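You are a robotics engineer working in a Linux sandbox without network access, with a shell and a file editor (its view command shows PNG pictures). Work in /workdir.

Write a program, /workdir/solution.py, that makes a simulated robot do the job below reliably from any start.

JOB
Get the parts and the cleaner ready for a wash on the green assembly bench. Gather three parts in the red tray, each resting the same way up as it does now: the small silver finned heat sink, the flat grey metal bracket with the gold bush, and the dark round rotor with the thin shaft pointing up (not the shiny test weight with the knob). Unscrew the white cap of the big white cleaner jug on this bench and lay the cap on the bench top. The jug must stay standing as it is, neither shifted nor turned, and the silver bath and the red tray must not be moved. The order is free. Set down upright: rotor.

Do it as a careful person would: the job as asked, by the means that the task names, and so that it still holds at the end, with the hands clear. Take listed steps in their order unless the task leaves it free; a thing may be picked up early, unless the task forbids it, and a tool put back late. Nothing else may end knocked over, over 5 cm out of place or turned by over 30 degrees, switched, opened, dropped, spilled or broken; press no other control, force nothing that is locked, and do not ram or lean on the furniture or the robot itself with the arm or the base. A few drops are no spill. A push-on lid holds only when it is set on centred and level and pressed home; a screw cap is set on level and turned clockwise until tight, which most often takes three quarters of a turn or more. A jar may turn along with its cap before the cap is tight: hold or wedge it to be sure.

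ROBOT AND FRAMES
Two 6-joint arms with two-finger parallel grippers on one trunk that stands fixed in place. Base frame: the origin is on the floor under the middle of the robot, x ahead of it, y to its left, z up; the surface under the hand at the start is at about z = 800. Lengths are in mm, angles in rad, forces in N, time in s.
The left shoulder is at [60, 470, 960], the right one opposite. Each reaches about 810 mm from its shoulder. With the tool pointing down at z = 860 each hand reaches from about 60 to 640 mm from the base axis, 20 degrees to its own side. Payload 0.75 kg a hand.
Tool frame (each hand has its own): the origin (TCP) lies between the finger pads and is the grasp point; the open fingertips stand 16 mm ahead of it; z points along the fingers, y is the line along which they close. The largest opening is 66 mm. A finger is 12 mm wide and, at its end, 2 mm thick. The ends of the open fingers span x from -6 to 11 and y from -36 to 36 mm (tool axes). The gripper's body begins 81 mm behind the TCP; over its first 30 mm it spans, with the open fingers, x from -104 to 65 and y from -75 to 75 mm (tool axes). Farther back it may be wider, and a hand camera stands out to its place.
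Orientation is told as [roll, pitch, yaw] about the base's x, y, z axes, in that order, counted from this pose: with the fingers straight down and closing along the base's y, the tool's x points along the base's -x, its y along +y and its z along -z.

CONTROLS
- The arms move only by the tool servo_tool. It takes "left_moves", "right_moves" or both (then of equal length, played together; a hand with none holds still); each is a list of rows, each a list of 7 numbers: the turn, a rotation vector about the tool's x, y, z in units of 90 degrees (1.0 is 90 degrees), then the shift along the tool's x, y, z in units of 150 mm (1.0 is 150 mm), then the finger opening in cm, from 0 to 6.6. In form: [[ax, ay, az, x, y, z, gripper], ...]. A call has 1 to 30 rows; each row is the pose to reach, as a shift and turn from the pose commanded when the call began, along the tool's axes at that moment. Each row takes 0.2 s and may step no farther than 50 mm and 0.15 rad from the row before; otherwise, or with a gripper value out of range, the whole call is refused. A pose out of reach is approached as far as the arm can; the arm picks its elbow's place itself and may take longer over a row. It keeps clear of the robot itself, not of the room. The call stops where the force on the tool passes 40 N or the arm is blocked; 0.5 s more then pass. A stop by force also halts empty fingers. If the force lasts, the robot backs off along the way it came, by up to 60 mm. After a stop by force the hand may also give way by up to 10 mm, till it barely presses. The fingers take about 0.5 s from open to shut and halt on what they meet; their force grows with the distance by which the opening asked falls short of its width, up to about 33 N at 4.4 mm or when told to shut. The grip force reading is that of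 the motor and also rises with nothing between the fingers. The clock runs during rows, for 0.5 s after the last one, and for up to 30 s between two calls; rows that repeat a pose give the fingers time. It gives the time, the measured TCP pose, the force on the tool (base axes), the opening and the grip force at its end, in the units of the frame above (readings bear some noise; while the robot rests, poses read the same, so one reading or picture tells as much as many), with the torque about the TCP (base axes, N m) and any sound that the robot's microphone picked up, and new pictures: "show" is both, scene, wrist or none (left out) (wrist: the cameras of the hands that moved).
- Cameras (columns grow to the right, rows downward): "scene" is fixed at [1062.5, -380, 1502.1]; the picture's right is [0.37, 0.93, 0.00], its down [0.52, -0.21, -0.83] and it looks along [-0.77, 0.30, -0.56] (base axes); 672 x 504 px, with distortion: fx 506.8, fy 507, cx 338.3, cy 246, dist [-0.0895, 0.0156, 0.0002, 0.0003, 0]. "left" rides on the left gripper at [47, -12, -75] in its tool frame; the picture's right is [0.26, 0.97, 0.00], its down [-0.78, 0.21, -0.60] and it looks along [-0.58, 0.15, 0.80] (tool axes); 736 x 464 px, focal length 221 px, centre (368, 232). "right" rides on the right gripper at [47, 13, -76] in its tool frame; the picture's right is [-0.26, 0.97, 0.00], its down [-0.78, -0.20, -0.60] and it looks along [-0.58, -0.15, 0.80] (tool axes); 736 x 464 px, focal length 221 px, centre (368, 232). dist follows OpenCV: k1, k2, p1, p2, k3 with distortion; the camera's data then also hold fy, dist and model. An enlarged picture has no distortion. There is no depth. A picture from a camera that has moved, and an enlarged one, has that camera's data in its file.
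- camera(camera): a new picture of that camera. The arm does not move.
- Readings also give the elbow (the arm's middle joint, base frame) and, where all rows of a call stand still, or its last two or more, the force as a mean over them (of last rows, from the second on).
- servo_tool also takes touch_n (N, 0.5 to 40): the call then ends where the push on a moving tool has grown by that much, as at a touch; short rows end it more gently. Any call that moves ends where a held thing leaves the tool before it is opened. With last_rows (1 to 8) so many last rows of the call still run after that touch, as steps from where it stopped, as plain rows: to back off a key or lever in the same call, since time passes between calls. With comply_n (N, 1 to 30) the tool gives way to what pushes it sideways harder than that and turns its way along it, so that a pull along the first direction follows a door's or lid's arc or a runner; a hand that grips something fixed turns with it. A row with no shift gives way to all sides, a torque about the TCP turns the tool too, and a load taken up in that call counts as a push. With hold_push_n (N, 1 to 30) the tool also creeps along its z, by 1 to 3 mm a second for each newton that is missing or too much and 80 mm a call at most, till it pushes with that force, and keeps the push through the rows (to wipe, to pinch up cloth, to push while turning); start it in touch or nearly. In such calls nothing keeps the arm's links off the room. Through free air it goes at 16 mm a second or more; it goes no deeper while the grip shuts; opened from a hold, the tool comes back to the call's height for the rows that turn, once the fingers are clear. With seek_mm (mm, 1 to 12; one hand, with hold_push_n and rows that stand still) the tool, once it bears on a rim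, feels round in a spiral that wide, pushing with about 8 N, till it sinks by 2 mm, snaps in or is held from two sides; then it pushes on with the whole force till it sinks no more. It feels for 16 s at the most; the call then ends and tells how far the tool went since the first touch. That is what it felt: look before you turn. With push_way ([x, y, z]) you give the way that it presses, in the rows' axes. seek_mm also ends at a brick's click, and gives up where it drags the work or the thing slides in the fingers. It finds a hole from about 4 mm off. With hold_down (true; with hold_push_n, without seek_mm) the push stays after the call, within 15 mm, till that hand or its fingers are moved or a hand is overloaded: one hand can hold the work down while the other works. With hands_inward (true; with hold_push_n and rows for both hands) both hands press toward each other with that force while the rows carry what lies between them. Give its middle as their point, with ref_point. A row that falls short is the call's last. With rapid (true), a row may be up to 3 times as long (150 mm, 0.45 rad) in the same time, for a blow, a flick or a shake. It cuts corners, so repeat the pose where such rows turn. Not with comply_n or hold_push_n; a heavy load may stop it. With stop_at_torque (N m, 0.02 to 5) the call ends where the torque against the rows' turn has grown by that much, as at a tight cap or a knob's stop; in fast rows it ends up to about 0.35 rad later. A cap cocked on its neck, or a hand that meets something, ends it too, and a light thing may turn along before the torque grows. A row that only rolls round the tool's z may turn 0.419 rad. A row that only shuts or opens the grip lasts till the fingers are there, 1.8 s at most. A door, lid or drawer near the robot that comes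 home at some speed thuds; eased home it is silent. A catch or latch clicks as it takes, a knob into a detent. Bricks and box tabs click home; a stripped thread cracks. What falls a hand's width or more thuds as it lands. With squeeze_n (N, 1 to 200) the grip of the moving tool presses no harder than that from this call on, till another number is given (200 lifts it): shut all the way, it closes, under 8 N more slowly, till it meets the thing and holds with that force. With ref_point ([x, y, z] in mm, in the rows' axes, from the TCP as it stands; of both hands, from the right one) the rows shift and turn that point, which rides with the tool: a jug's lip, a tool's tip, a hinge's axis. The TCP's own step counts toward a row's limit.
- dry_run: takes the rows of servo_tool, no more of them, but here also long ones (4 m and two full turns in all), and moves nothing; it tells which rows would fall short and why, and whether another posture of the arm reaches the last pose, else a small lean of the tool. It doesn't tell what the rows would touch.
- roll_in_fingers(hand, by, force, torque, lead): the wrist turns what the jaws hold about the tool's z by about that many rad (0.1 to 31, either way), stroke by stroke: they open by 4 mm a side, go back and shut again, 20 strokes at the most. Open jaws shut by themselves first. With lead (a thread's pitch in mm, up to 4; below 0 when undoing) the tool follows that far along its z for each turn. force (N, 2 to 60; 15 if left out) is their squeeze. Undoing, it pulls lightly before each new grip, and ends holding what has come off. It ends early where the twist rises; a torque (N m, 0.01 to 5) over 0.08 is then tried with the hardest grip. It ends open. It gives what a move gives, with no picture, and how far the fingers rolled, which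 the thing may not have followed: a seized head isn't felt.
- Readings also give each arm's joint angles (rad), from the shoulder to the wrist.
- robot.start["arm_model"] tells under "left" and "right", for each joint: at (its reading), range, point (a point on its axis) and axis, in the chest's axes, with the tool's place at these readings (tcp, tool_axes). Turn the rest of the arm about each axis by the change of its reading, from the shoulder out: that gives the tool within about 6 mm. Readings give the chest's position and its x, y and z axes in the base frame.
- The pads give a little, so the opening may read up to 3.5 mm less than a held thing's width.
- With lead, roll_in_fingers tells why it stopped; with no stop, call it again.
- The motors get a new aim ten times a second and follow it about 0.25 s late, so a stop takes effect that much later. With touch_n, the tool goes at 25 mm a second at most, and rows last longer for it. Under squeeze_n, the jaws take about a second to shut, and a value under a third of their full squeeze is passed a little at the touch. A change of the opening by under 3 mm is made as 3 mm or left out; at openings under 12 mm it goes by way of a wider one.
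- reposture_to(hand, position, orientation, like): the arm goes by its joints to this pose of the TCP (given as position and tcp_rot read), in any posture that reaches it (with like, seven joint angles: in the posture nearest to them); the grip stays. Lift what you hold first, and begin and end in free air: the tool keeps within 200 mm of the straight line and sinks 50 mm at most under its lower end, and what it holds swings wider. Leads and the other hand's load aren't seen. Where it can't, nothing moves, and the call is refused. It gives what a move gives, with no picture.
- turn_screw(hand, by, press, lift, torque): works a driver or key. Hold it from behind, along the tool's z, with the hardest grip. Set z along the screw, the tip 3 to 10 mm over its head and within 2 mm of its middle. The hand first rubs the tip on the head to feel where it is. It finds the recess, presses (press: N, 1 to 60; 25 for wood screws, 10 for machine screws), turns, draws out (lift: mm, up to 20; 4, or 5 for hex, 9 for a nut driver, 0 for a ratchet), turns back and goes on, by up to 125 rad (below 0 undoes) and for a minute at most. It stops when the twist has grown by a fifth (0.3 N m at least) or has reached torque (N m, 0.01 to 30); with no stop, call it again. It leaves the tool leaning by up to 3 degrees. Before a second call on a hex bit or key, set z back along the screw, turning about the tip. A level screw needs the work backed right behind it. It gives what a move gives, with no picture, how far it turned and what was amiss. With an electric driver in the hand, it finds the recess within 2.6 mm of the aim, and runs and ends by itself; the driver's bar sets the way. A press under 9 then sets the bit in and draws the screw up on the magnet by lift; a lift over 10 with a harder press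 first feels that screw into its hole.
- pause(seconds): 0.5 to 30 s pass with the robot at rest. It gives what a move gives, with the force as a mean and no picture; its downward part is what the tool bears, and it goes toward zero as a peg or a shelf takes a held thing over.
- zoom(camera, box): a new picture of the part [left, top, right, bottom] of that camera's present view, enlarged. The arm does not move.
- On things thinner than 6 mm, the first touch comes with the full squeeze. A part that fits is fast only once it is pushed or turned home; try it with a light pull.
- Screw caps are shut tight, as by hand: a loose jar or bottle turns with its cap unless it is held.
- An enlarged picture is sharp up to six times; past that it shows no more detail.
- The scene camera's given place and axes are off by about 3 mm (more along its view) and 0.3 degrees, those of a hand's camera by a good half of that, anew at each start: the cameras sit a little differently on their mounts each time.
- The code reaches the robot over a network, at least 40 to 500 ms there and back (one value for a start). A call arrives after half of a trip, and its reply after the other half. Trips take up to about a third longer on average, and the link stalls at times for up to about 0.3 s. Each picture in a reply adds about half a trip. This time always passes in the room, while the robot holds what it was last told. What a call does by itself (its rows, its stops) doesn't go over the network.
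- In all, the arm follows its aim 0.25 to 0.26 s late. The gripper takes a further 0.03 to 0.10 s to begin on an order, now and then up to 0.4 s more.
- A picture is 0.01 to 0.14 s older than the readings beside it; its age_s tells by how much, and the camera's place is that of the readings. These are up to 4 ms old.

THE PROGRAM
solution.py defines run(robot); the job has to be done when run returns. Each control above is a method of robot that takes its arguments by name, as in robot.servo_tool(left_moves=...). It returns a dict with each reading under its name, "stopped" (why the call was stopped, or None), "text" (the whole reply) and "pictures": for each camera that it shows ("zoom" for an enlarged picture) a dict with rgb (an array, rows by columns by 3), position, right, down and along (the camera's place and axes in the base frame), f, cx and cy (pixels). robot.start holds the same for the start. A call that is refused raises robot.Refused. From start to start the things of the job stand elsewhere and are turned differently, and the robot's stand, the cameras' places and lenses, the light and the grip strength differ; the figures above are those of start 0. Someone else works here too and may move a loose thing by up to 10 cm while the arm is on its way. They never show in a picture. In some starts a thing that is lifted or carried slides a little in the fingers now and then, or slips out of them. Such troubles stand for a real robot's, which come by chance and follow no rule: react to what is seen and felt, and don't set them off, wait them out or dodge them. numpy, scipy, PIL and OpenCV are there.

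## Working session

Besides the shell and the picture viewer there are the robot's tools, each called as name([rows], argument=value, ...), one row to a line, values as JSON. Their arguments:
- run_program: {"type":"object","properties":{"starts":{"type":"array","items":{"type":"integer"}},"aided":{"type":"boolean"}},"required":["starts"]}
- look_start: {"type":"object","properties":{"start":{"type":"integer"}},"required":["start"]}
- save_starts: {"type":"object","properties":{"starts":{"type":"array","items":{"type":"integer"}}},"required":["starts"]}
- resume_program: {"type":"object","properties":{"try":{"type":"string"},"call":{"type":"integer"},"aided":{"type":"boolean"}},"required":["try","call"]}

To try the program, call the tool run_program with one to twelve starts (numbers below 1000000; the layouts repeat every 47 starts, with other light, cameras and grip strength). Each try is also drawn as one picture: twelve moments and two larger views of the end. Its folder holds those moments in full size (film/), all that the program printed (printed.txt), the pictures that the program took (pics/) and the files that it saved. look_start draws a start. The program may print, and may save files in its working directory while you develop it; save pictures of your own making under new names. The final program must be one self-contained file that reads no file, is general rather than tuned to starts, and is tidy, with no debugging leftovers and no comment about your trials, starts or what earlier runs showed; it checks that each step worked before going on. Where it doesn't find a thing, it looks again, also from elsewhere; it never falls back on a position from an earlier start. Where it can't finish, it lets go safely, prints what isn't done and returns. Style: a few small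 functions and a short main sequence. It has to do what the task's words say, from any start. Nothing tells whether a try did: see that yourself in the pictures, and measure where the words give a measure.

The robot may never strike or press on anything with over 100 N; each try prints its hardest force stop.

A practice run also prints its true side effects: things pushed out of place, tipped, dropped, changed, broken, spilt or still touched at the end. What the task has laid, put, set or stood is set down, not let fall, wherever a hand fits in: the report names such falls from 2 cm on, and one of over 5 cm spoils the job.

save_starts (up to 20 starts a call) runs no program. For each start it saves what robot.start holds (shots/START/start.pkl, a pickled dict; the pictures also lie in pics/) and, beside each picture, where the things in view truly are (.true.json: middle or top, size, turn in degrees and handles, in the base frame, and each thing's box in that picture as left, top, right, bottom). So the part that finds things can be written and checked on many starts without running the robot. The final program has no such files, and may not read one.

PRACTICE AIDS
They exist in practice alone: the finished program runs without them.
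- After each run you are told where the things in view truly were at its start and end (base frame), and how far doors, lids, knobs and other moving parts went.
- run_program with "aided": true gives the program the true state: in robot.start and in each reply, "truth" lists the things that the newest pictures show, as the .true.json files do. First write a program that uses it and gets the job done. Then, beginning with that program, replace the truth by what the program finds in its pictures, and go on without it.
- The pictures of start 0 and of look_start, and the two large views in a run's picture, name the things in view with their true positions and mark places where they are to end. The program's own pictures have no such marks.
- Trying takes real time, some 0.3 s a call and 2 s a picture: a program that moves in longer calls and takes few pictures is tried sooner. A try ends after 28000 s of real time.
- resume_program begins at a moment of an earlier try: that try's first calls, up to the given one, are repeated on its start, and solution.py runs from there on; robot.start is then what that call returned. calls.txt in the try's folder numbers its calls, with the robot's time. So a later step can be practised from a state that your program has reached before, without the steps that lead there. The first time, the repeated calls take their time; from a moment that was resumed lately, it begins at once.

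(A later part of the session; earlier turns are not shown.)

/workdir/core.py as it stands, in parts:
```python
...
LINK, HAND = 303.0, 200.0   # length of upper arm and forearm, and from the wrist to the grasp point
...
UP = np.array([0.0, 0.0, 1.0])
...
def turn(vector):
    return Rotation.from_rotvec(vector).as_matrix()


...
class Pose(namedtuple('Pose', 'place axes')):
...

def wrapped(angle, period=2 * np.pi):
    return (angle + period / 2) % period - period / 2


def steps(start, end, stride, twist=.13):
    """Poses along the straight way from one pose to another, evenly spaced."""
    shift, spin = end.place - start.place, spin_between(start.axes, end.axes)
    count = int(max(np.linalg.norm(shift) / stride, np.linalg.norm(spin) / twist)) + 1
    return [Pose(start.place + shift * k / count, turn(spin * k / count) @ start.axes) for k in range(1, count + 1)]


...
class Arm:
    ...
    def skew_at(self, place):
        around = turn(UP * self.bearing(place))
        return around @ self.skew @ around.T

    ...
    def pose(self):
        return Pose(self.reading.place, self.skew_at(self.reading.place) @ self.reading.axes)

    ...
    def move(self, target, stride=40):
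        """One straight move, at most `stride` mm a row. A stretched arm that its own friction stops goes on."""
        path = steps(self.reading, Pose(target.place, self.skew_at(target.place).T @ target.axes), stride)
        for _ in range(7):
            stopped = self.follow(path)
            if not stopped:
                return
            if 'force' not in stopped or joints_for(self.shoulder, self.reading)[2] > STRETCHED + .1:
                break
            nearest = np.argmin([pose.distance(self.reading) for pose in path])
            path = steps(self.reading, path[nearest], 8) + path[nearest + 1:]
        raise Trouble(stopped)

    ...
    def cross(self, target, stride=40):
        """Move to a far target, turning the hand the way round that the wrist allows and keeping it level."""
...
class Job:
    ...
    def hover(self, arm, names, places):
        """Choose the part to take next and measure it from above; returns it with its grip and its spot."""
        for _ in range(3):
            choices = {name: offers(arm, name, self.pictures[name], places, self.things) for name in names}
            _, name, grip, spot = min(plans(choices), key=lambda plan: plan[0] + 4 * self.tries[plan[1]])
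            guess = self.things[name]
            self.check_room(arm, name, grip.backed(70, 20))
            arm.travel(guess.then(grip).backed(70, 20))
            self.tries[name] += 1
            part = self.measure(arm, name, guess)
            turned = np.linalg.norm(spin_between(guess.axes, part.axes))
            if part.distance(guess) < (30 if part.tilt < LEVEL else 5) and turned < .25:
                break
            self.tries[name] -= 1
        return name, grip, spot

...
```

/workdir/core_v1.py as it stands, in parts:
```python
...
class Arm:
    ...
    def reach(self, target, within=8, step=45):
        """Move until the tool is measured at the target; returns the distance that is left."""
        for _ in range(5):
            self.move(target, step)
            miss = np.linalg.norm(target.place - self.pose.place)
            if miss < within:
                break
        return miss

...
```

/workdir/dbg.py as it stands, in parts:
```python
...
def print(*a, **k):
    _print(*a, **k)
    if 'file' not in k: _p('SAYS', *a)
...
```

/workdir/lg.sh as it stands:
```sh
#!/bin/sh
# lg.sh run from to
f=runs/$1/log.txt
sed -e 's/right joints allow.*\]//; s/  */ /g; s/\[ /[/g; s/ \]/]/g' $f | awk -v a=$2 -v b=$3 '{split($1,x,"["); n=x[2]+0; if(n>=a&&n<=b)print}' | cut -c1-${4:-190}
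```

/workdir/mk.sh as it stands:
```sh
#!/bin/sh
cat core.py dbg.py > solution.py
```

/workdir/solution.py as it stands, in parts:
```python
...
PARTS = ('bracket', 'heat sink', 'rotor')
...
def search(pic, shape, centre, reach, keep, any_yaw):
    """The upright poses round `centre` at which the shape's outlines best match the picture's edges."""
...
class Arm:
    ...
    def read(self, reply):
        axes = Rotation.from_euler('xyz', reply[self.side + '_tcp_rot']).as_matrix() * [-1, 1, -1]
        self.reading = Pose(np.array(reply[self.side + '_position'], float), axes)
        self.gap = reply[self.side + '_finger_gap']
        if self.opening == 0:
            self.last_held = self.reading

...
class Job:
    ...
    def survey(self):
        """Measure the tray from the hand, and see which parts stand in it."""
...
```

run_program(starts=[34,35,36,37,38,39,40,41,42,43])

```text
start 34: the program ran to its end; ended at 216 s after 160 calls; force stops 0; side effects: none; picture: runs/039_start34/film.png
truly, at the start (base frame, mm): heat sink middle [290.0, -351.0, 811.0], turned -12.0 degrees; tray middle [341.0, -130.0, 811.0], turned 27.0 degrees; bracket middle [376.0, -344.0, 811.0], turned 59.0 degrees; magnet rotor middle [550.0, -442.0, 825.0], turned -179.0 degrees; cleaner jug middle [349.0, 148.0, 997.0], turned 0.0 degrees; assembly bench top top [604.0, 250.0, 800.0], turned -90.0 degrees; cleaner jug cap middle [304.0, 148.0, 1108.0], turned 0.0 degrees; bracket bush middle [376.0, -344.0, 823.0], slid to 0.0 (shut 0.0, open 8.0); ultrasonic bath middle [345.0, 151.0, 890.0], turned 0.0 degrees; cover middle [549.0, 516.0, 805.0], turned -89.0 degrees; loaded housing middle [545.0, 374.0, 811.0], turned -90.0 degrees; circuit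 board middle [545.0, 374.0, 810.0], turned -90.0 degrees
truly, at the end (base frame, mm): heat sink middle [412.0, -102.0, 815.0], turned 29.0 degrees; tray middle [341.0, -130.0, 811.0], turned 27.0 degrees; bracket middle [335.0, -135.0, 815.0], turned 120.0 degrees; magnet rotor middle [292.0, -171.0, 829.0], turned -150.0 degrees; cleaner jug middle [349.0, 148.0, 997.0], turned 0.0 degrees; assembly bench top top [604.0, 250.0, 800.0], turned -90.0 degrees; cleaner jug cap middle [309.0, 395.0, 811.0], turned 177.0 degrees; ultrasonic bath middle [345.0, 151.0, 890.0], turned 0.0 degrees; cover middle [549.0, 516.0, 805.0], turned -89.0 degrees; loaded housing middle [545.0, 374.0, 811.0], turned -90.0 degrees; circuit board middle [545.0, 374.0, 810.0], turned -90.0 degrees
truly, parts that move: bracket bush slides from 0 (shut) to 8 (open) mm: 0 at the start, 0 to 0 on the way, 0 at the end; ultrasonic bath timer knob turns from 0 (shut) to 270 (open) degrees: 0 at the start, 0 to 0 on the way, 0 at the end; ultrasonic bath power button slides from 0 (shut) to 2 (open) mm: -0 at the start, -0 to -0 on the way, -0 at the end; control unit screw slides from 0 (shut) to 6 (open) mm: 0 at the start, 0 to 6 on the way, 6 at the end; control unit lid turns from 0 (shut) to 110 (open) degrees: -0 at the start, -0 to -0 on the way, -0 at the end; connector pin row slides from 0 (shut) to 6 (open) mm: 0 at the start, 0 to 0 on the way, 0 at the end; control unit lid turns from 0 (shut) to 110 (open) degrees: -0 at the start, -0 to -0 on the way, -0 at the end; control unit lid turns from 0 (shut) to 110 (open) degrees: -0 at the start, -0 to -0 on the way, -0 at the end

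start 35: the program ran to its end; ended at 222 s after 163 calls; force stops 0; side effects: none; picture: runs/039_start35/film.png
truly, at the start (base frame, mm): heat sink middle [368.0, -305.0, 811.0], turned 64.0 degrees; tray middle [462.0, -70.0, 811.0], turned -79.0 degrees; bracket middle [486.0, -395.0, 811.0], turned 151.0 degrees; magnet rotor middle [581.0, -254.0, 825.0], turned -67.0 degrees; cleaner jug middle [399.0, 269.0, 997.0], turned 0.0 degrees; assembly bench top top [654.0, 450.0, 800.0], turned -90.0 degrees; cleaner jug cap middle [354.0, 269.0, 1108.0], turned 0.0 degrees; ultrasonic bath middle [395.0, 273.0, 890.0], turned 0.0 degrees; bracket bush middle [486.0, -395.0, 823.0], slid to 0.0 (shut 0.0, open 8.0)
truly, at the end (base frame, mm): heat sink middle [496.0, -119.0, 815.0], turned 0.0 degrees; tray middle [462.0, -70.0, 811.0], turned -79.0 degrees; bracket middle [456.0, -20.0, 815.0], turned -151.0 degrees; magnet rotor middle [429.0, -101.0, 829.0], turned -67.0 degrees; cleaner jug middle [399.0, 271.0, 997.0], turned -1.0 degrees; assembly bench top top [654.0, 450.0, 800.0], turned -90.0 degrees; cleaner jug cap middle [357.0, 502.0, 811.0], turned -168.0 degrees; ultrasonic bath middle [395.0, 273.0, 890.0], turned 0.0 degrees
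truly, parts that move: bracket bush slides from 0 (shut) to 8 (open) mm: 0 at the start, 0 to 0 on the way, 0 at the end; ultrasonic bath timer knob turns from 0 (shut) to 270 (open) degrees: 0 at the start, 0 to 0 on the way, 0 at the end; ultrasonic bath power button slides from 0 (shut) to 2 (open) mm: -0 at the start, -0 to -0 on the way, -0 at the end; control unit screw slides from 0 (shut) to 6 (open) mm: 0 at the start, 0 to 6 on the way, 6 at the end; control unit lid turns from 0 (shut) to 110 (open) degrees: -0 at the start, -0 to -0 on the way, -0 at the end; control unit lid turns from 0 (shut) to 110 (open) degrees: -0 at the start, -0 to -0 on the way, -0 at the end; control unit lid turns from 0 (shut) to 110 (open) degrees: -0 at the start, -0 to -0 on the way, -0 at the end; connector pin row slides from 0 (shut) to 6 (open) mm: 0 at the start, 0 to 0 on the way, 0 at the end

start 36: the program ran to its end; ended at 331 s after 217 calls; force stops 0; side effects: none; picture: runs/039_start36/film.png
truly, at the start (base frame, mm): heat sink middle [480.0, -255.0, 811.0], turned 80.0 degrees; tray middle [523.0, 60.0, 811.0], turned 106.0 degrees; bracket middle [507.0, -356.0, 811.0], turned 145.0 degrees; magnet rotor middle [720.0, -306.0, 825.0], turned -90.0 degrees; cleaner jug middle [499.0, 296.0, 997.0], turned 0.0 degrees; assembly bench top top [754.0, 400.0, 800.0], turned -90.0 degrees; cleaner jug cap middle [454.0, 296.0, 1108.0], turned 0.0 degrees; ultrasonic bath middle [495.0, 300.0, 890.0], turned 0.0 degrees; bracket bush middle [507.0, -356.0, 823.0], slid to 0.0 (shut 0.0, open 8.0)
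truly, at the end (base frame, mm): heat sink middle [502.0, -14.0, 815.0], turned 15.0 degrees; tray middle [523.0, 60.0, 811.0], turned 106.0 degrees; bracket middle [513.0, 90.0, 815.0], turned -136.0 degrees; magnet rotor middle [575.0, 4.0, 829.0], turned -75.0 degrees; cleaner jug middle [497.0, 296.0, 997.0], turned 1.0 degrees; assembly bench top top [754.0, 400.0, 800.0], turned -90.0 degrees; cleaner jug cap middle [454.0, 525.0, 811.0], turned -162.0 degrees; ultrasonic bath middle [495.0, 300.0, 890.0], turned 0.0 degrees
truly, parts that move: bracket bush slides from 0 (shut) to 8 (open) mm: 0 at the start, 0 to 0 on the way, 0 at the end; ultrasonic bath timer knob turns from 0 (shut) to 270 (open) degrees: 0 at the start, 0 to 0 on the way, 0 at the end; ultrasonic bath power button slides from 0 (shut) to 2 (open) mm: -0 at the start, -0 to -0 on the way, -0 at the end; control unit screw slides from 0 (shut) to 6 (open) mm: 0 at the start, 0 to 6 on the way, 6 at the end; control unit lid turns from 0 (shut) to 110 (open) degrees: -0 at the start, -0 to -0 on the way, -0 at the end; control unit lid turns from 0 (shut) to 110 (open) degrees: -0 at the start, -0 to -0 on the way, -0 at the end; control unit lid turns from 0 (shut) to 110 (open) degrees: -0 at the start, -0 to -0 on the way, -0 at the end; connector pin row slides from 0 (shut) to 6 (open) mm: 0 at the start, 0 to 0 on the way, 0 at the end
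The step "gather" did not work out: stopped in row 5 (right hand): the held thing left the tool; the commanded pose is now the measured one

start 37: the program ran to its end; ended at 308 s after 187 calls; force stops 0; side effects: none; picture: runs/039_start37/film.png
truly, at the start (base frame, mm): heat sink middle [326.0, -448.0, 811.0], turned 164.0 degrees; tray middle [388.0, -33.0, 811.0], turned -38.0 degrees; bracket middle [424.0, -413.0, 811.0], turned -82.0 degrees; magnet rotor middle [547.0, -403.0, 825.0], turned -110.0 degrees; cleaner jug middle [399.0, 201.0, 997.0], turned 0.0 degrees; assembly bench top top [654.0, 400.0, 800.0], turned -90.0 degrees; cleaner jug cap middle [354.0, 201.0, 1108.0], turned 0.0 degrees; bracket bush middle [424.0, -413.0, 823.0], slid to 0.0 (shut 0.0, open 8.0); ultrasonic bath middle [395.0, 205.0, 890.0], turned 0.0 degrees
truly, at the end (base frame, mm): heat sink middle [437.0, -42.0, 815.0], turned -149.0 degrees; tray middle [388.0, -33.0, 811.0], turned -38.0 degrees; bracket middle [344.0, -7.0, 815.0], turned 135.0 degrees; magnet rotor middle [388.0, -81.0, 829.0], turned -79.0 degrees; cleaner jug middle [399.0, 202.0, 997.0], turned 0.0 degrees; assembly bench top top [654.0, 400.0, 800.0], turned -90.0 degrees; ultrasonic bath middle [395.0, 205.0, 890.0], turned 0.0 degrees
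truly, parts that move: bracket bush slides from 0 (shut) to 8 (open) mm: 0 at the start, 0 to 0 on the way, 0 at the end; ultrasonic bath timer knob turns from 0 (shut) to 270 (open) degrees: 0 at the start, 0 to 0 on the way, 0 at the end; ultrasonic bath power button slides from 0 (shut) to 2 (open) mm: -0 at the start, -0 to -0 on the way, -0 at the end; control unit screw slides from 0 (shut) to 6 (open) mm: 0 at the start, 0 to 6 on the way, 6 at the end; control unit lid turns from 0 (shut) to 110 (open) degrees: -0 at the start, -0 to -0 on the way, -0 at the end; control unit lid turns from 0 (shut) to 110 (open) degrees: -0 at the start, -0 to -0 on the way, -0 at the end; control unit lid turns from 0 (shut) to 110 (open) degrees: -0 at the start, -0 to -0 on the way, -0 at the end; connector pin row slides from 0 (shut) to 6 (open) mm: 0 at the start, 0 to 0 on the way, 0 at the end
The step "uncap" did not work out: the fingers do not get round the cap

start 38: the program ran to its end; ended at 240 s after 171 calls; force stops 0; side effects: none; picture: runs/039_start38/film.png
truly, at the start (base frame, mm): heat sink middle [386.0, -209.0, 811.0], turned 16.0 degrees; tray middle [390.0, 8.0, 811.0], turned 114.0 degrees; bracket middle [421.0, -380.0, 811.0], turned 98.0 degrees; magnet rotor middle [577.0, -217.0, 825.0], turned 32.0 degrees; cleaner jug middle [399.0, 270.0, 997.0], turned 0.0 degrees; assembly bench top top [654.0, 350.0, 800.0], turned -90.0 degrees; cleaner jug cap middle [354.0, 270.0, 1108.0], turned 0.0 degrees; ultrasonic bath middle [395.0, 274.0, 890.0], turned 0.0 degrees; bracket bush middle [421.0, -380.0, 823.0], slid to 0.0 (shut 0.0, open 8.0)
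truly, at the end (base frame, mm): heat sink middle [356.0, 17.0, 815.0], turned 46.0 degrees; tray middle [390.0, 8.0, 811.0], turned 114.0 degrees; bracket middle [415.0, -43.0, 815.0], turned 46.0 degrees; magnet rotor middle [398.0, 66.0, 829.0], turned 62.0 degrees; cleaner jug middle [398.0, 270.0, 997.0], turned 0.0 degrees; assembly bench top top [654.0, 350.0, 800.0], turned -90.0 degrees; cleaner jug cap middle [359.0, 501.0, 811.0], turned -162.0 degrees; ultrasonic bath middle [395.0, 274.0, 890.0], turned 0.0 degrees
truly, parts that move: bracket bush slides from 0 (shut) to 8 (open) mm: 0 at the start, 0 to 0 on the way, 0 at the end; control unit screw slides from 0 (shut) to 6 (open) mm: 0 at the start, 0 to 6 on the way, 0 at the end; control unit lid turns from 0 (shut) to 110 (open) degrees: -0 at the start, -0 to -0 on the way, -0 at the end; control unit lid turns from 0 (shut) to 110 (open) degrees: -0 at the start, -0 to -0 on the way, -0 at the end; control unit lid turns from 0 (shut) to 110 (open) degrees: -0 at the start, -0 to -0 on the way, -0 at the end; connector pin row slides from 0 (shut) to 6 (open) mm: 0 at the start, 0 to 0 on the way, 0 at the end; ultrasonic bath timer knob turns from 0 (shut) to 270 (open) degrees: 0 at the start, 0 to 0 on the way, 0 at the end; ioniser power switch turns from 0 (shut) to 90 (open) degrees: 0 at the start, 0 to 0 on the way, 0 at the end

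start 39: the program ran to its end; ended at 254 s after 199 calls; force stops 0; side effects: none; picture: runs/039_start39/film.png
truly, at the start (base frame, mm): heat sink middle [318.0, -453.0, 811.0], turned 39.0 degrees; tray middle [388.0, -137.0, 811.0], turned 175.0 degrees; bracket middle [530.0, -388.0, 811.0], turned 161.0 degrees; magnet rotor middle [660.0, -381.0, 825.0], turned 41.0 degrees; cleaner jug middle [399.0, 173.0, 997.0], turned 0.0 degrees; assembly bench top top [654.0, 350.0, 800.0], turned -90.0 degrees; cleaner jug cap middle [354.0, 173.0, 1108.0], turned 0.0 degrees; bracket bush middle [530.0, -388.0, 823.0], slid to 0.0 (shut 0.0, open 8.0); ultrasonic bath middle [395.0, 176.0, 890.0], turned 0.0 degrees
truly, at the end (base frame, mm): heat sink middle [443.0, -143.0, 815.0], turned 15.0 degrees; tray middle [388.0, -137.0, 811.0], turned 175.0 degrees; bracket middle [365.0, -122.0, 815.0], turned -90.0 degrees; magnet rotor middle [308.0, -141.0, 829.0], turned 41.0 degrees; cleaner jug middle [398.0, 172.0, 997.0], turned 1.0 degrees; assembly bench top top [654.0, 350.0, 800.0], turned -90.0 degrees; ultrasonic bath middle [395.0, 176.0, 890.0], turned 0.0 degrees
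truly, parts that move: bracket bush slides from 0 (shut) to 8 (open) mm: 0 at the start, 0 to 0 on the way, 0 at the end; ultrasonic bath timer knob turns from 0 (shut) to 270 (open) degrees: 0 at the start, 0 to 0 on the way, 0 at the end; ultrasonic bath power button slides from 0 (shut) to 2 (open) mm: -0 at the start, -0 to -0 on the way, -0 at the end; control unit screw slides from 0 (shut) to 6 (open) mm: 0 at the start, 0 to 6 on the way, 0 at the end; control unit lid turns from 0 (shut) to 110 (open) degrees: -0 at the start, -0 to -0 on the way, -0 at the end; connector pin row slides from 0 (shut) to 6 (open) mm: 0 at the start, 0 to 0 on the way, 0 at the end; ioniser power switch turns from 0 (shut) to 90 (open) degrees: 0 at the start, 0 to 0 on the way, 0 at the end; ioniser rotor turns from 0 (shut) to 360 (open) degrees: -0 at the start, -0 to -0 on the way, -0 at the end

start 40: the program ran to its end; ended at 255 s after 182 calls; force stops 0; side effects: none; picture: runs/039_start40/film.png
truly, at the start (base frame, mm): heat sink middle [533.0, -361.0, 811.0], turned -80.0 degrees; tray middle [442.0, -42.0, 811.0], turned -17.0 degrees; bracket middle [413.0, -384.0, 811.0], turned -127.0 degrees; magnet rotor middle [675.0, -337.0, 825.0], turned 163.0 degrees; cleaner jug middle [449.0, 240.0, 997.0], turned 0.0 degrees; assembly bench top top [704.0, 450.0, 800.0], turned -90.0 degrees; cleaner jug cap middle [404.0, 240.0, 1108.0], turned 0.0 degrees; bracket bush middle [413.0, -384.0, 823.0], slid to 0.0 (shut 0.0, open 8.0); ultrasonic bath middle [445.0, 244.0, 890.0], turned 0.0 degrees
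truly, at the end (base frame, mm): heat sink middle [459.0, -76.0, 815.0], turned -119.0 degrees; tray middle [442.0, -42.0, 811.0], turned -17.0 degrees; bracket middle [395.0, -24.0, 815.0], turned -134.0 degrees; magnet rotor middle [497.0, -25.0, 829.0], turned 177.0 degrees; cleaner jug middle [448.0, 240.0, 997.0], turned 1.0 degrees; assembly bench top top [704.0, 450.0, 800.0], turned -90.0 degrees; cleaner jug cap middle [411.0, 473.0, 811.0], turned -165.0 degrees; ultrasonic bath middle [445.0, 244.0, 890.0], turned 0.0 degrees
truly, parts that move: bracket bush slides from 0 (shut) to 8 (open) mm: 0 at the start, 0 to 0 on the way, 0 at the end; ultrasonic bath timer knob turns from 0 (shut) to 270 (open) degrees: 0 at the start, 0 to 0 on the way, 0 at the end; ultrasonic bath power button slides from 0 (shut) to 2 (open) mm: -0 at the start, -0 to -0 on the way, -0 at the end; control unit screw slides from 0 (shut) to 6 (open) mm: 0 at the start, 0 to 6 on the way, 0 at the end; control unit lid turns from 0 (shut) to 110 (open) degrees: -0 at the start, -0 to -0 on the way, -0 at the end; control unit lid turns from 0 (shut) to 110 (open) degrees: -0 at the start, -0 to -0 on the way, -0 at the end; control unit lid turns from 0 (shut) to 110 (open) degrees: -0 at the start, -0 to -0 on the way, -0 at the end; connector pin row slides from 0 (shut) to 6 (open) mm: 0 at the start, 0 to 0 on the way, 0 at the end

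start 41: the program ran to its end; ended at 306 s after 232 calls; force stops 0; side effects: none; picture: runs/039_start41/film.png
truly, at the start (base frame, mm): heat sink middle [407.0, -426.0, 811.0], turned 179.0 degrees; tray middle [391.0, -111.0, 811.0], turned -23.0 degrees; bracket middle [345.0, -313.0, 811.0], turned -21.0 degrees; magnet rotor middle [530.0, -434.0, 825.0], turned -170.0 degrees; cleaner jug middle [399.0, 204.0, 997.0], turned 0.0 degrees; assembly bench top top [654.0, 400.0, 800.0], turned -90.0 degrees; cleaner jug cap middle [354.0, 205.0, 1108.0], turned 0.0 degrees; bracket bush middle [345.0, -313.0, 823.0], slid to 0.0 (shut 0.0, open 8.0); ultrasonic bath middle [395.0, 208.0, 890.0], turned 0.0 degrees
truly, at the end (base frame, mm): heat sink middle [326.0, -83.0, 815.0], turned 150.0 degrees; tray middle [391.0, -111.0, 811.0], turned -23.0 degrees; bracket middle [388.0, -108.0, 815.0], turned 60.0 degrees; magnet rotor middle [458.0, -139.0, 829.0], turned 142.0 degrees; cleaner jug middle [398.0, 204.0, 997.0], turned 0.0 degrees; assembly bench top top [654.0, 400.0, 800.0], turned -90.0 degrees; cleaner jug cap middle [357.0, 440.0, 811.0], turned -166.0 degrees; ultrasonic bath middle [395.0, 208.0, 890.0], turned 0.0 degrees
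truly, parts that move: bracket bush slides from 0 (shut) to 8 (open) mm: 0 at the start, 0 to 0 on the way, 0 at the end; control unit screw slides from 0 (shut) to 6 (open) mm: 0 at the start, 0 to 6 on the way, 6 at the end; control unit lid turns from 0 (shut) to 110 (open) degrees: -0 at the start, -0 to -0 on the way, -0 at the end; control unit lid turns from 0 (shut) to 110 (open) degrees: -0 at the start, -0 to -0 on the way, -0 at the end; control unit lid turns from 0 (shut) to 110 (open) degrees: -0 at the start, -0 to -0 on the way, -0 at the end; connector pin row slides from 0 (shut) to 6 (open) mm: 0 at the start, 0 to 0 on the way, 0 at the end; ultrasonic bath power button slides from 0 (shut) to 2 (open) mm: -0 at the start, -0 to -0 on the way, -0 at the end; ioniser power switch turns from 0 (shut) to 90 (open) degrees: 0 at the start, 0 to 0 on the way, 0 at the end
The step "gather" did not work out: stopped in row 5 (right hand): the held thing left the tool; the commanded pose is now the measured one
The step "gather" did not work out: stopped in row 1 (right hand): the held thing left the tool; the commanded pose is now the measured one

start 42: the program ran to its end; ended at 241 s after 162 calls; force stops 2, the hardest at 40 N; side effects: none; picture: runs/039_start42/film.png
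truly, at the start (base frame, mm): heat sink middle [404.0, -304.0, 811.0], turned 58.0 degrees; tray middle [482.0, 22.0, 811.0], turned -82.0 degrees; bracket middle [529.0, -281.0, 811.0], turned -37.0 degrees; magnet rotor middle [639.0, -332.0, 825.0], turned -8.0 degrees; cleaner jug middle [499.0, 318.0, 997.0], turned 0.0 degrees; assembly bench top top [754.0, 500.0, 800.0], turned -90.0 degrees; cleaner jug cap middle [454.0, 318.0, 1108.0], turned 0.0 degrees; ultrasonic bath middle [495.0, 321.0, 890.0], turned 0.0 degrees; bracket bush middle [529.0, -281.0, 823.0], slid to 0.0 (shut 0.0, open 8.0)
truly, at the end (base frame, mm): heat sink middle [460.0, -36.0, 815.0], turned 32.0 degrees; tray middle [482.0, 22.0, 811.0], turned -82.0 degrees; bracket middle [464.0, 68.0, 815.0], turned 34.0 degrees; magnet rotor middle [519.0, -21.0, 829.0], turned -53.0 degrees; cleaner jug middle [498.0, 317.0, 997.0], turned 0.0 degrees; assembly bench top top [754.0, 500.0, 800.0], turned -90.0 degrees; ultrasonic bath middle [495.0, 321.0, 890.0], turned 0.0 degrees
truly, parts that move: bracket bush slides from 0 (shut) to 8 (open) mm: 0 at the start, 0 to 0 on the way, 0 at the end; control unit screw slides from 0 (shut) to 6 (open) mm: 0 at the start, 0 to 6 on the way, 6 at the end; control unit lid turns from 0 (shut) to 110 (open) degrees: -0 at the start, -0 to -0 on the way, -0 at the end; control unit lid turns from 0 (shut) to 110 (open) degrees: -0 at the start, -0 to -0 on the way, -0 at the end; control unit lid turns from 0 (shut) to 110 (open) degrees: -0 at the start, -0 to -0 on the way, -0 at the end; connector pin row slides from 0 (shut) to 6 (open) mm: 0 at the start, 0 to 0 on the way, 0 at the end; ultrasonic bath timer knob turns from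 0 (shut) to 270 (open) degrees: 0 at the start, 0 to 0 on the way, 0 at the end; ioniser power switch turns from 0 (shut) to 90 (open) degrees: 0 at the start, 0 to 0 on the way, 0 at the end

start 43: the program ran to its end; ended at 309 s after 210 calls; force stops 0; side effects: none; picture: runs/039_start43/film.png
truly, at the start (base frame, mm): heat sink middle [516.0, -308.0, 811.0], turned 155.0 degrees; tray middle [559.0, 33.0, 811.0], turned -6.0 degrees; bracket middle [692.0, -237.0, 811.0], turned 42.0 degrees; magnet rotor middle [755.0, -320.0, 825.0], turned -78.0 degrees; cleaner jug middle [549.0, 282.0, 997.0], turned 0.0 degrees; assembly bench top top [804.0, 450.0, 800.0], turned -90.0 degrees; cleaner jug cap middle [504.0, 282.0, 1108.0], turned 0.0 degrees; ultrasonic bath middle [545.0, 286.0, 890.0], turned 0.0 degrees
truly, at the end (base frame, mm): heat sink middle [499.0, 5.0, 815.0], turned -120.0 degrees; tray middle [559.0, 33.0, 811.0], turned -6.0 degrees; bracket middle [588.0, 20.0, 815.0], turned 45.0 degrees; magnet rotor middle [504.0, 79.0, 829.0], turned -18.0 degrees; cleaner jug middle [549.0, 282.0, 997.0], turned 0.0 degrees; assembly bench top top [804.0, 450.0, 800.0], turned -90.0 degrees; cleaner jug cap middle [504.0, 282.0, 1108.0], turned 0.0 degrees; ultrasonic bath middle [545.0, 286.0, 890.0], turned 0.0 degrees
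truly, parts that move: control unit screw slides from 0 (shut) to 6 (open) mm: 0 at the start, 0 to 6 on the way, 6 at the end; control unit lid turns from 0 (shut) to 110 (open) degrees: -0 at the start, -0 to -0 on the way, -0 at the end; control unit lid turns from 0 (shut) to 110 (open) degrees: -0 at the start, -0 to -0 on the way, -0 at the end; control unit lid turns from 0 (shut) to 110 (open) degrees: -0 at the start, -0 to -0 on the way, -0 at the end; bracket bush slides from 0 (shut) to 8 (open) mm: 0 at the start, 0 to 0 on the way, 0 at the end; ultrasonic bath timer knob turns from 0 (shut) to 270 (open) degrees: 0 at the start, 0 to 0 on the way, 0 at the end; ultrasonic bath power button slides from 0 (shut) to 2 (open) mm: -0 at the start, -0 to -0 on the way, -0 at the end; connector pin row slides from 0 (shut) to 6 (open) mm: 0 at the start, 0 to 0 on the way, 0 at the end
The step "uncap" did not work out: the fingers do not get round the cap
The step "uncap" did not work out: the fingers do not get round the cap
The step "uncap" did not work out: the fingers do not get round the cap
Not done: the cap is not known to be in its place.
```

```bash
cd /workdir; cp solution.py final_v1.py; head -30 runs/039_start43/calls.txt | cut -c1-200; ./mk.sh; cat >> solution.py <<'E'
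Job.survey = lambda j: j.done.update(PARTS)
Job.survey.__name__ = 'survey'
E
```

```text
1 0.2 s zoom
2 2.4 s zoom
3 3.1 s zoom
4 7.5 s servo_tool
5 8.7 s servo_tool
6 10.0 s servo_tool
7 11.4 s servo_tool
8 12.7 s servo_tool
9 12.9 s zoom
10 13.6 s zoom
11 16.4 s servo_tool
12 17.8 s servo_tool
13 18.9 s servo_tool
14 20.3 s servo_tool
15 21.6 s servo_tool
16 22.8 s servo_tool
17 23.9 s servo_tool
18 25.5 s servo_tool
19 25.8 s zoom
20 28.9 s servo_tool
21 30.4 s servo_tool
22 32.0 s servo_tool
23 33.3 s servo_tool
24 34.3 s servo_tool
25 36.5 s servo_tool
26 37.4 s servo_tool
27 40.5 s servo_tool
28 41.7 s servo_tool
29 41.9 s zoom
30 43.5 s zoom
```

run_program(starts=[43,37], aided=true)

```text
start 43: the program ran to its end; ended at 119 s after 84 calls; force stops 0; side effects: none; picture: runs/040_start43/film.png
truly, at the start (base frame, mm): heat sink middle [516.0, -308.0, 811.0], turned 155.0 degrees; tray middle [559.0, 33.0, 811.0], turned -6.0 degrees; bracket middle [692.0, -237.0, 811.0], turned 42.0 degrees; magnet rotor middle [755.0, -320.0, 825.0], turned -78.0 degrees; cleaner jug middle [549.0, 282.0, 997.0], turned 0.0 degrees; assembly bench top top [804.0, 450.0, 800.0], turned -90.0 degrees; cleaner jug cap middle [504.0, 282.0, 1108.0], turned 0.0 degrees; ultrasonic bath middle [545.0, 286.0, 890.0], turned 0.0 degrees
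truly, at the end (base frame, mm): heat sink middle [516.0, -308.0, 811.0], turned 155.0 degrees; tray middle [559.0, 33.0, 811.0], turned -6.0 degrees; bracket middle [692.0, -237.0, 811.0], turned 42.0 degrees; magnet rotor middle [755.0, -320.0, 825.0], turned -78.0 degrees; cleaner jug middle [549.0, 282.0, 997.0], turned 0.0 degrees; assembly bench top top [804.0, 450.0, 800.0], turned -90.0 degrees; cleaner jug cap middle [504.0, 282.0, 1108.0], turned 0.0 degrees; ultrasonic bath middle [545.0, 286.0, 890.0], turned 0.0 degrees
truly, parts that move: control unit screw slides from 0 (shut) to 6 (open) mm: 0 at the start, 0 to 0 on the way, 0 at the end; control unit lid turns from 0 (shut) to 110 (open) degrees: -0 at the start, -0 to -0 on the way, -0 at the end; control unit lid turns from 0 (shut) to 110 (open) degrees: -0 at the start, -0 to -0 on the way, -0 at the end; control unit lid turns from 0 (shut) to 110 (open) degrees: -0 at the start, -0 to -0 on the way, -0 at the end
The step "uncap" did not work out: the fingers do not get round the cap
The step "uncap" did not work out: the fingers do not get round the cap
The step "uncap" did not work out: the fingers do not get round the cap
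Not done: the cap is not known to be in its place.

start 37: the program ran to its end; ended at 88 s after 52 calls; force stops 0; side effects: none; picture: runs/040_start37/film.png
truly, at the start (base frame, mm): heat sink middle [326.0, -448.0, 811.0], turned 164.0 degrees; tray middle [388.0, -33.0, 811.0], turned -38.0 degrees; bracket middle [424.0, -413.0, 811.0], turned -82.0 degrees; magnet rotor middle [547.0, -403.0, 825.0], turned -110.0 degrees; cleaner jug middle [399.0, 201.0, 997.0], turned 0.0 degrees; assembly bench top top [654.0, 400.0, 800.0], turned -90.0 degrees; cleaner jug cap middle [354.0, 201.0, 1108.0], turned 0.0 degrees; bracket bush middle [424.0, -413.0, 823.0], slid to 0.0 (shut 0.0, open 8.0); ultrasonic bath middle [395.0, 205.0, 890.0], turned 0.0 degrees
truly, at the end (base frame, mm): heat sink middle [326.0, -448.0, 811.0], turned 164.0 degrees; tray middle [388.0, -33.0, 811.0], turned -38.0 degrees; bracket middle [424.0, -413.0, 811.0], turned -82.0 degrees; magnet rotor middle [547.0, -403.0, 825.0], turned -110.0 degrees; cleaner jug middle [398.0, 201.0, 997.0], turned 0.0 degrees; assembly bench top top [654.0, 400.0, 800.0], turned -90.0 degrees; cleaner jug cap middle [347.0, 438.0, 811.0], turned -165.0 degrees; bracket bush middle [424.0, -413.0, 823.0], slid to 0.0 (shut 0.0, open 8.0); ultrasonic bath middle [395.0, 205.0, 890.0], turned 0.0 degrees
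truly, parts that move: bracket bush slides from 0 (shut) to 8 (open) mm: 0 at the start, 0 to 0 on the way, 0 at the end; ultrasonic bath timer knob turns from 0 (shut) to 270 (open) degrees: 0 at the start, 0 to 0 on the way, 0 at the end; ultrasonic bath power button slides from 0 (shut) to 2 (open) mm: -0 at the start, -0 to -0 on the way, -0 at the end; control unit screw slides from 0 (shut) to 6 (open) mm: 0 at the start, 0 to 0 on the way, 0 at the end; control unit lid turns from 0 (shut) to 110 (open) degrees: -0 at the start, -0 to -0 on the way, -0 at the end; control unit lid turns from 0 (shut) to 110 (open) degrees: -0 at the start, -0 to -0 on the way, -0 at the end; control unit lid turns from 0 (shut) to 110 (open) degrees: -0 at the start, -0 to -0 on the way, -0 at the end
```

```bash
cd /workdir; cp final_v1.py solution.py; ./lg.sh 040_start43 0 28 175; echo; ./lg.sh 040_start37 0 16 175; head -24 runs/039_start37/calls.txt | tr '\n' ';'; python - <<'E'
import glob,re,numpy as np
# last approach before the cap is gripped, over all logged runs
for f in sorted(glob.glob('runs/0[23]*/log.txt')):
    if int(f[5:8])<25: continue
    L=open(f).read().split('\n')
    for i,l in enumerate(L):
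        if re.search(r'INSPECT 2 cap',l):
            mv=[]
            for x in L[i+1:]:
                if 'move' not in x: break
                mv.append(np.array(re.search(r'err \[([^\]]*)\]',x)[1].split(),float))
            x=float(re.search(r'true \[([\d.]+)',l)[1])
            if np.linalg.norm(mv[-1])>1.6: print(f[5:-8],x,[m.tolist() for m in mv])
E
```

```text
[3 0s] FIND bath [0.69, 0.67, 0.34] [503.5 285.6 800.] 0 true [504.0, 282.0, 1108.0] 0.0 tilt 0
[4 6s] move l [503.5 285.6 1181.] err [-26.7 11.6 -23.8] [-0.2 -1. -0.] F [-2. 3. 4.] g 66.0 q [0.4 0.5 0.5 -0. 2.1 0.4] 
[5 8s] move l [503.5 285.6 1181.] err [-27.6 11.1 -28.5] [0.4 0.4 0.1] F [-19. 8. -15.] g 66.0 q [0.4 0.5 0.5 -0. 2.1 0.4] 
[6 9s] move l [503.5 285.6 1181.] err [-27.1 11.2 -29.2] [0.4 0.3 0.] F [5. -2. -4.] g 66.0 q [0.4 0.5 0.5 -0. 2.1 0.4] 
[7 10s] move l [503.5 285.6 1181.] err [-28.2 11.2 -26.3] [0.1 0. -0.3] F [23. -10. 14.] g 66.0 q [0.4 0.5 0.5 -0. 2.1 0.4] 
[8 12s] move l [503.5 285.6 1181.] err [-29.3 11.2 -25.7] [-0. 0.2 -0.1] F [-5. 0. -11.] g 66.0 q [0.4 0.5 0.5 0. 2.1 0.4] 
[9 12s] INSPECT 1 bath [0.64] [505. 284.6 799.8] 0 guess [503.5 285.6 800.] 0 true [504.0, 282.0, 1108.0] 0.0 tilt 0 skew [0.2 -0.3 -0.6]
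[11 15s] move l [505. 284.6 1145.8] err [-13.3 6.9 -12.] [-0.3 -0.2 -0.1] F [8. -3. 11.] g 66.0 q [0.4 0.5 0.5 0. 2.1 -0.3] 
[12 16s] move l [505. 284.6 1145.8] err [-13.6 5.8 -12.5] [0.1 -0.3 -0.1] F [6. -1. 8.] g 66.0 q [0.4 0.5 0.5 0. 2.1 -0.3] 
[13 18s] move l [505. 284.6 1145.8] err [-14.6 6.3 -12.5] [0.2 -0. 0.1] F [-9. 4. -4.] g 66.0 q [0.4 0.5 0.5 0. 2.1 -0.3] 
[14 19s] move l [505. 284.6 1145.8] err [-14.4 6.3 -13.] [0.2 -0. 0.1] F [-13. 5. -7.] g 66.0 q [0.4 0.5 0.5 0. 2.1 -0.3] 
[15 20s] move l [505. 284.6 1123.8] err [-5.9 2.6 -1.3] [-0.4 -0.3 0.1] F [5. -4. 10.] g 66.0 q [0.4 0.6 0.5 0. 2.1 -0.3] 
[16 21s] move l [505. 284.6 1123.8] err [-4.9 1.5 -6.3] [-0.1 -0.1 -0.1] F [10. -4. 11.] g 66.0 q [0.4 0.6 0.5 0. 2. -0.3] 
[17 22s] move l [505. 284.6 1123.8] err [-5.4 1.7 -7.1] [0.5 0.4 -0.1] F [-27. 12. -19.] g 66.0 q [0.4 0.6 0.5 -0. 2.1 -0.3] 
[18 24s] move l [505. 284.6 1123.8] err [-5.7 1.9 -3.8] [-0. -0.1 -0.1] F [28. -13. 16.] g 66.0 q [0.4 0.6 0.5 0. 2. -0.3] 
[19 24s] INSPECT 2 cap [0.74, 0.74, 0.74, 0.74, 0.74, 0.74, 0.74, 0.74, 0.74] [506.7 283.6 1097.] -43 guess [505. 284.6 1096.8] -43 true [504.0, 282.0, 1108.0] 0.0 tilt 0 skew
[20 27s] move l [506.7 283.6 1116.] err [-5.1 1.8 -8.2] [0.2 0.4 0.4] F [-26. 10. -16.] g 66.0 q [0.4 0.6 0.5 0. 2.1 -0.3] 
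[21 28s] move l [506.7 283.6 1116.] err [-6.2 3. 0.2] [-0.1 -0.2 -0.1] F [-11. 4. -12.] g 66.0 q [0.4 0.6 0.5 0. 2.1 -0.3] 
[22 30s] move l [506.7 283.6 1116.] err [-5.4 0.7 -5.1] [0.2 0.5 -0.2] F [-28. 13. -17.] g 66.0 q [0.4 0.6 0.5 0. 2.1 -0.3] 
[23 31s] move l [506.7 283.6 1116.] err [-3.9 0.2 -4.7] [-0.1 0. -0.1] F [-10. 4. -13.] g 66.0 q [0.4 0.6 0.5 0. 2.1 -0.3] 
[23 31s] SAYS The step "uncap" did not work out: the fingers do not get round the cap
[24 32s] grip 66 -> 66.0 [502.8 283.9 1111.8] F [-9. 4. -12.]
[25 34s] move l [502.8 283.9 1166.8] err [-22.8 10.3 -26.2] [0.2 0.3 0.1] F [5. -3. -4.] g 66.0 q [0.4 0.5 0.5 0. 2.1 -0.3] 
[26 35s] grip 66 -> 66.0 [480. 294.3 1141.] F [6. -3. -4.]
[27 38s] move l [300.1 470. 1157.7] err [-4.9 -0.7 5.6] [-0.1 -1.1 -0.] F [14. -2. 10.] g 66.0 q [-0. -0.3 1.6 0. 1.9 0.] 
[28 40s] move l [300.1 470. 1157.7] err [-3.8 -0.6 3.1] [-0.1 -0.5 0.3] F [1. 0. 9.] g 66.0 q [-0. -0.3 1.6 0. 1.9 0.] 

[3 0s] FIND bath [0.73, 0.71, 0.4] [357.7 196.3 800.] -0 true [354.0, 201.0, 1108.0] 0.0 tilt 0
[4 6s] move l [357.7 196.3 1181.] err [0.2 -2.4 0.5] [0.1 -0.3 -0.] F [-16. 16. -19.] g 66.1 q [0.8 0.3 0.7 -0. 2.1 0.7] 
[5 8s] move l [357.7 196.3 1181.] err [0.5 -2. 0.2] [0.3 -0.2 0.1] F [17. -18. 18.] g 66.1 q [0.7 0.3 0.7 -0. 2.1 0.7] 
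[6 8s] INSPECT 1 bath [0.56, 0.55, 0.56, 0.55, 0.56, 0.56, 0.36, 0.56, 0.4] [354.4 204.7 799.4] -0 guess [357.7 196.3 800.] -0 true [354.0, 201.0, 1108.0] 0.0 tilt 0 skew [1.2
[8 13s] move l [354.4 204.7 1145.4] err [-0.2 1.3 -1.4] [0.1 -0. 0.1] F [17. -15. 13.] g 66.1 q [0.7 0.2 1. 0. 1.9 0.] 
[9 14s] move l [354.4 204.7 1123.4] err [0.1 -0.5 -1.4] [0.1 0.2 -0.2] F [15. -14. 11.] g 66.1 q [0.7 0.2 1.1 0. 1.8 0.] 
[10 14s] INSPECT 2 cap [0.69, 0.68, 0.69, 0.69, 0.69, 0.69, 0.68, 0.69, 0.69] [354.4 203.2 1095.8] -43 guess [354.4 204.7 1096.4] -43 true [354.0, 201.0, 1108.0] 0.0 tilt 0 sk
[11 18s] move l [354.4 203.2 1114.8] err [-0.6 1.3 1.] [-0. 0.1 0.2] F [15. -13. 10.] g 66.1 q [0.7 0.1 1.2 0. 1.8 0.] 
[12 19s] move l [354.4 203.2 1114.8] err [1.6 2.2 0.2] [0.4 -0.6 -0.1] F [-11. 11. -10.] g 66.1 q [0.7 0.1 1.2 0. 1.8 0.] 
[13 20s] move l [354.4 203.2 1114.8] err [0.2 0.4 0.2] [0.3 -0.2 -0.] F [-11. 12. -12.] g 66.1 q [0.7 0.1 1.2 0. 1.8 0.] 
[14 22s] grip 0 -> 44.0 [354.1 202.8 1115.1] F [-1. 2. 4.]
[15 24s] roll 1.5 44.0 [354.3 204.4 1115.9] F [-7. 10. -0.] Tz -0.04
[16 25s] grip 58 -> 58.0 [353.4 202.8 1115.8] F [-3. 4. 1.]
1 0.2 s zoom;2 2.6 s zoom;3 3.5 s zoom;4 7.2 s servo_tool;5 8.7 s servo_tool;6 9.1 s zoom;7 11.8 s zoom;8 14.3 s servo_tool;9 15.8 s servo_tool;10 16.1 s zoom;11 19.4 s servo_tool;12 20.7 s servo_tool;13 22.0 s servo_tool;14 23.3 s servo_tool;15 24.4 s servo_tool;16 26.1 s servo_tool;17 27.2 s servo_tool;18 29.7 s servo_tool;19 30.9 s servo_tool;20 31.3 s zoom;21 33.4 s zoom;22 34.2 s zoom;23 38.1 s servo_tool;24 39.6 s servo_tool;025_start1 404.0 [[-1.7, 0.3, -1.8], [2.0, -0.7, 5.4], [-0.1, -0.1, 1.5], [-0.9, -0.2, -1.9]]
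025_start16 404.0 [[-0.5, -0.3, 1.4], [0.1, 0.8, 1.4], [1.1, 0.6, -1.9], [1.1, -0.1, 2.6]]
025_start19 404.0 [[-3.2, 2.4, 1.4], [-1.0, -1.5, -1.4], [1.4, 2.8, 3.6], [0.0, 0.3, 3.3]]
037_start68 404.0 [[0.3, -0.6, -1.9], [1.0, -0.6, -2.6], [-0.8, 0.4, 1.8], [1.1, -1.0, 0.6]]
038_start79 354.0 [[-0.2, -0.2, 1.4], [0.7, 2.0, -1.3], [0.1, -0.5, -1.6], [0.8, -0.4, 1.4]]
```

```bash
cd /workdir; cp core.py core_v9.py; python - <<'E'
s=open('core.py').read()
def rep(a,b):
    global s
    assert s.count(a)==1,(s.count(a),a)
    s=s.replace(a,b)
rep('''def wrapped(angle''','''def within_reach(shoulder, pose):
    """The pose, with the fingers leaning outwards as far as is needed for the wrist to get there."""
    across = np.cross(pose.place - shoulder, UP)
    for lean in np.arange(0, .35, .01):
        axes = turn(across * lean / np.linalg.norm(across)) @ pose.axes
        if np.linalg.norm(pose.place - HAND * axes[:, 2] - shoulder) < .975 * 2 * LINK:
            break
    return Pose(pose.place, axes)


def wrapped(angle''')
rep('''        path = steps(self.reading, Pose(target.place, self.skew_at(target.place).T @ target.axes), stride)
''','''        target = Pose(target.place, self.skew_at(target.place).T @ target.axes)
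        path = steps(self.reading, within_reach(self.shoulder, target), stride)
''')
rep('''    for _ in range(3):
        if 'cap' not in job.done:''','''    for _ in range(5):
        if 'cap' not in job.done:''')
open('core.py','w').write(s)
E
cat > mkc.sh <<'E'
#!/bin/sh
# cap only
./mk.sh; printf "\ndef survey(j): j.done.update(PARTS)\nJob.survey = survey\n" >> solution.py
E
chmod +x mkc.sh; ./mkc.sh
```

```text
(no output)
```

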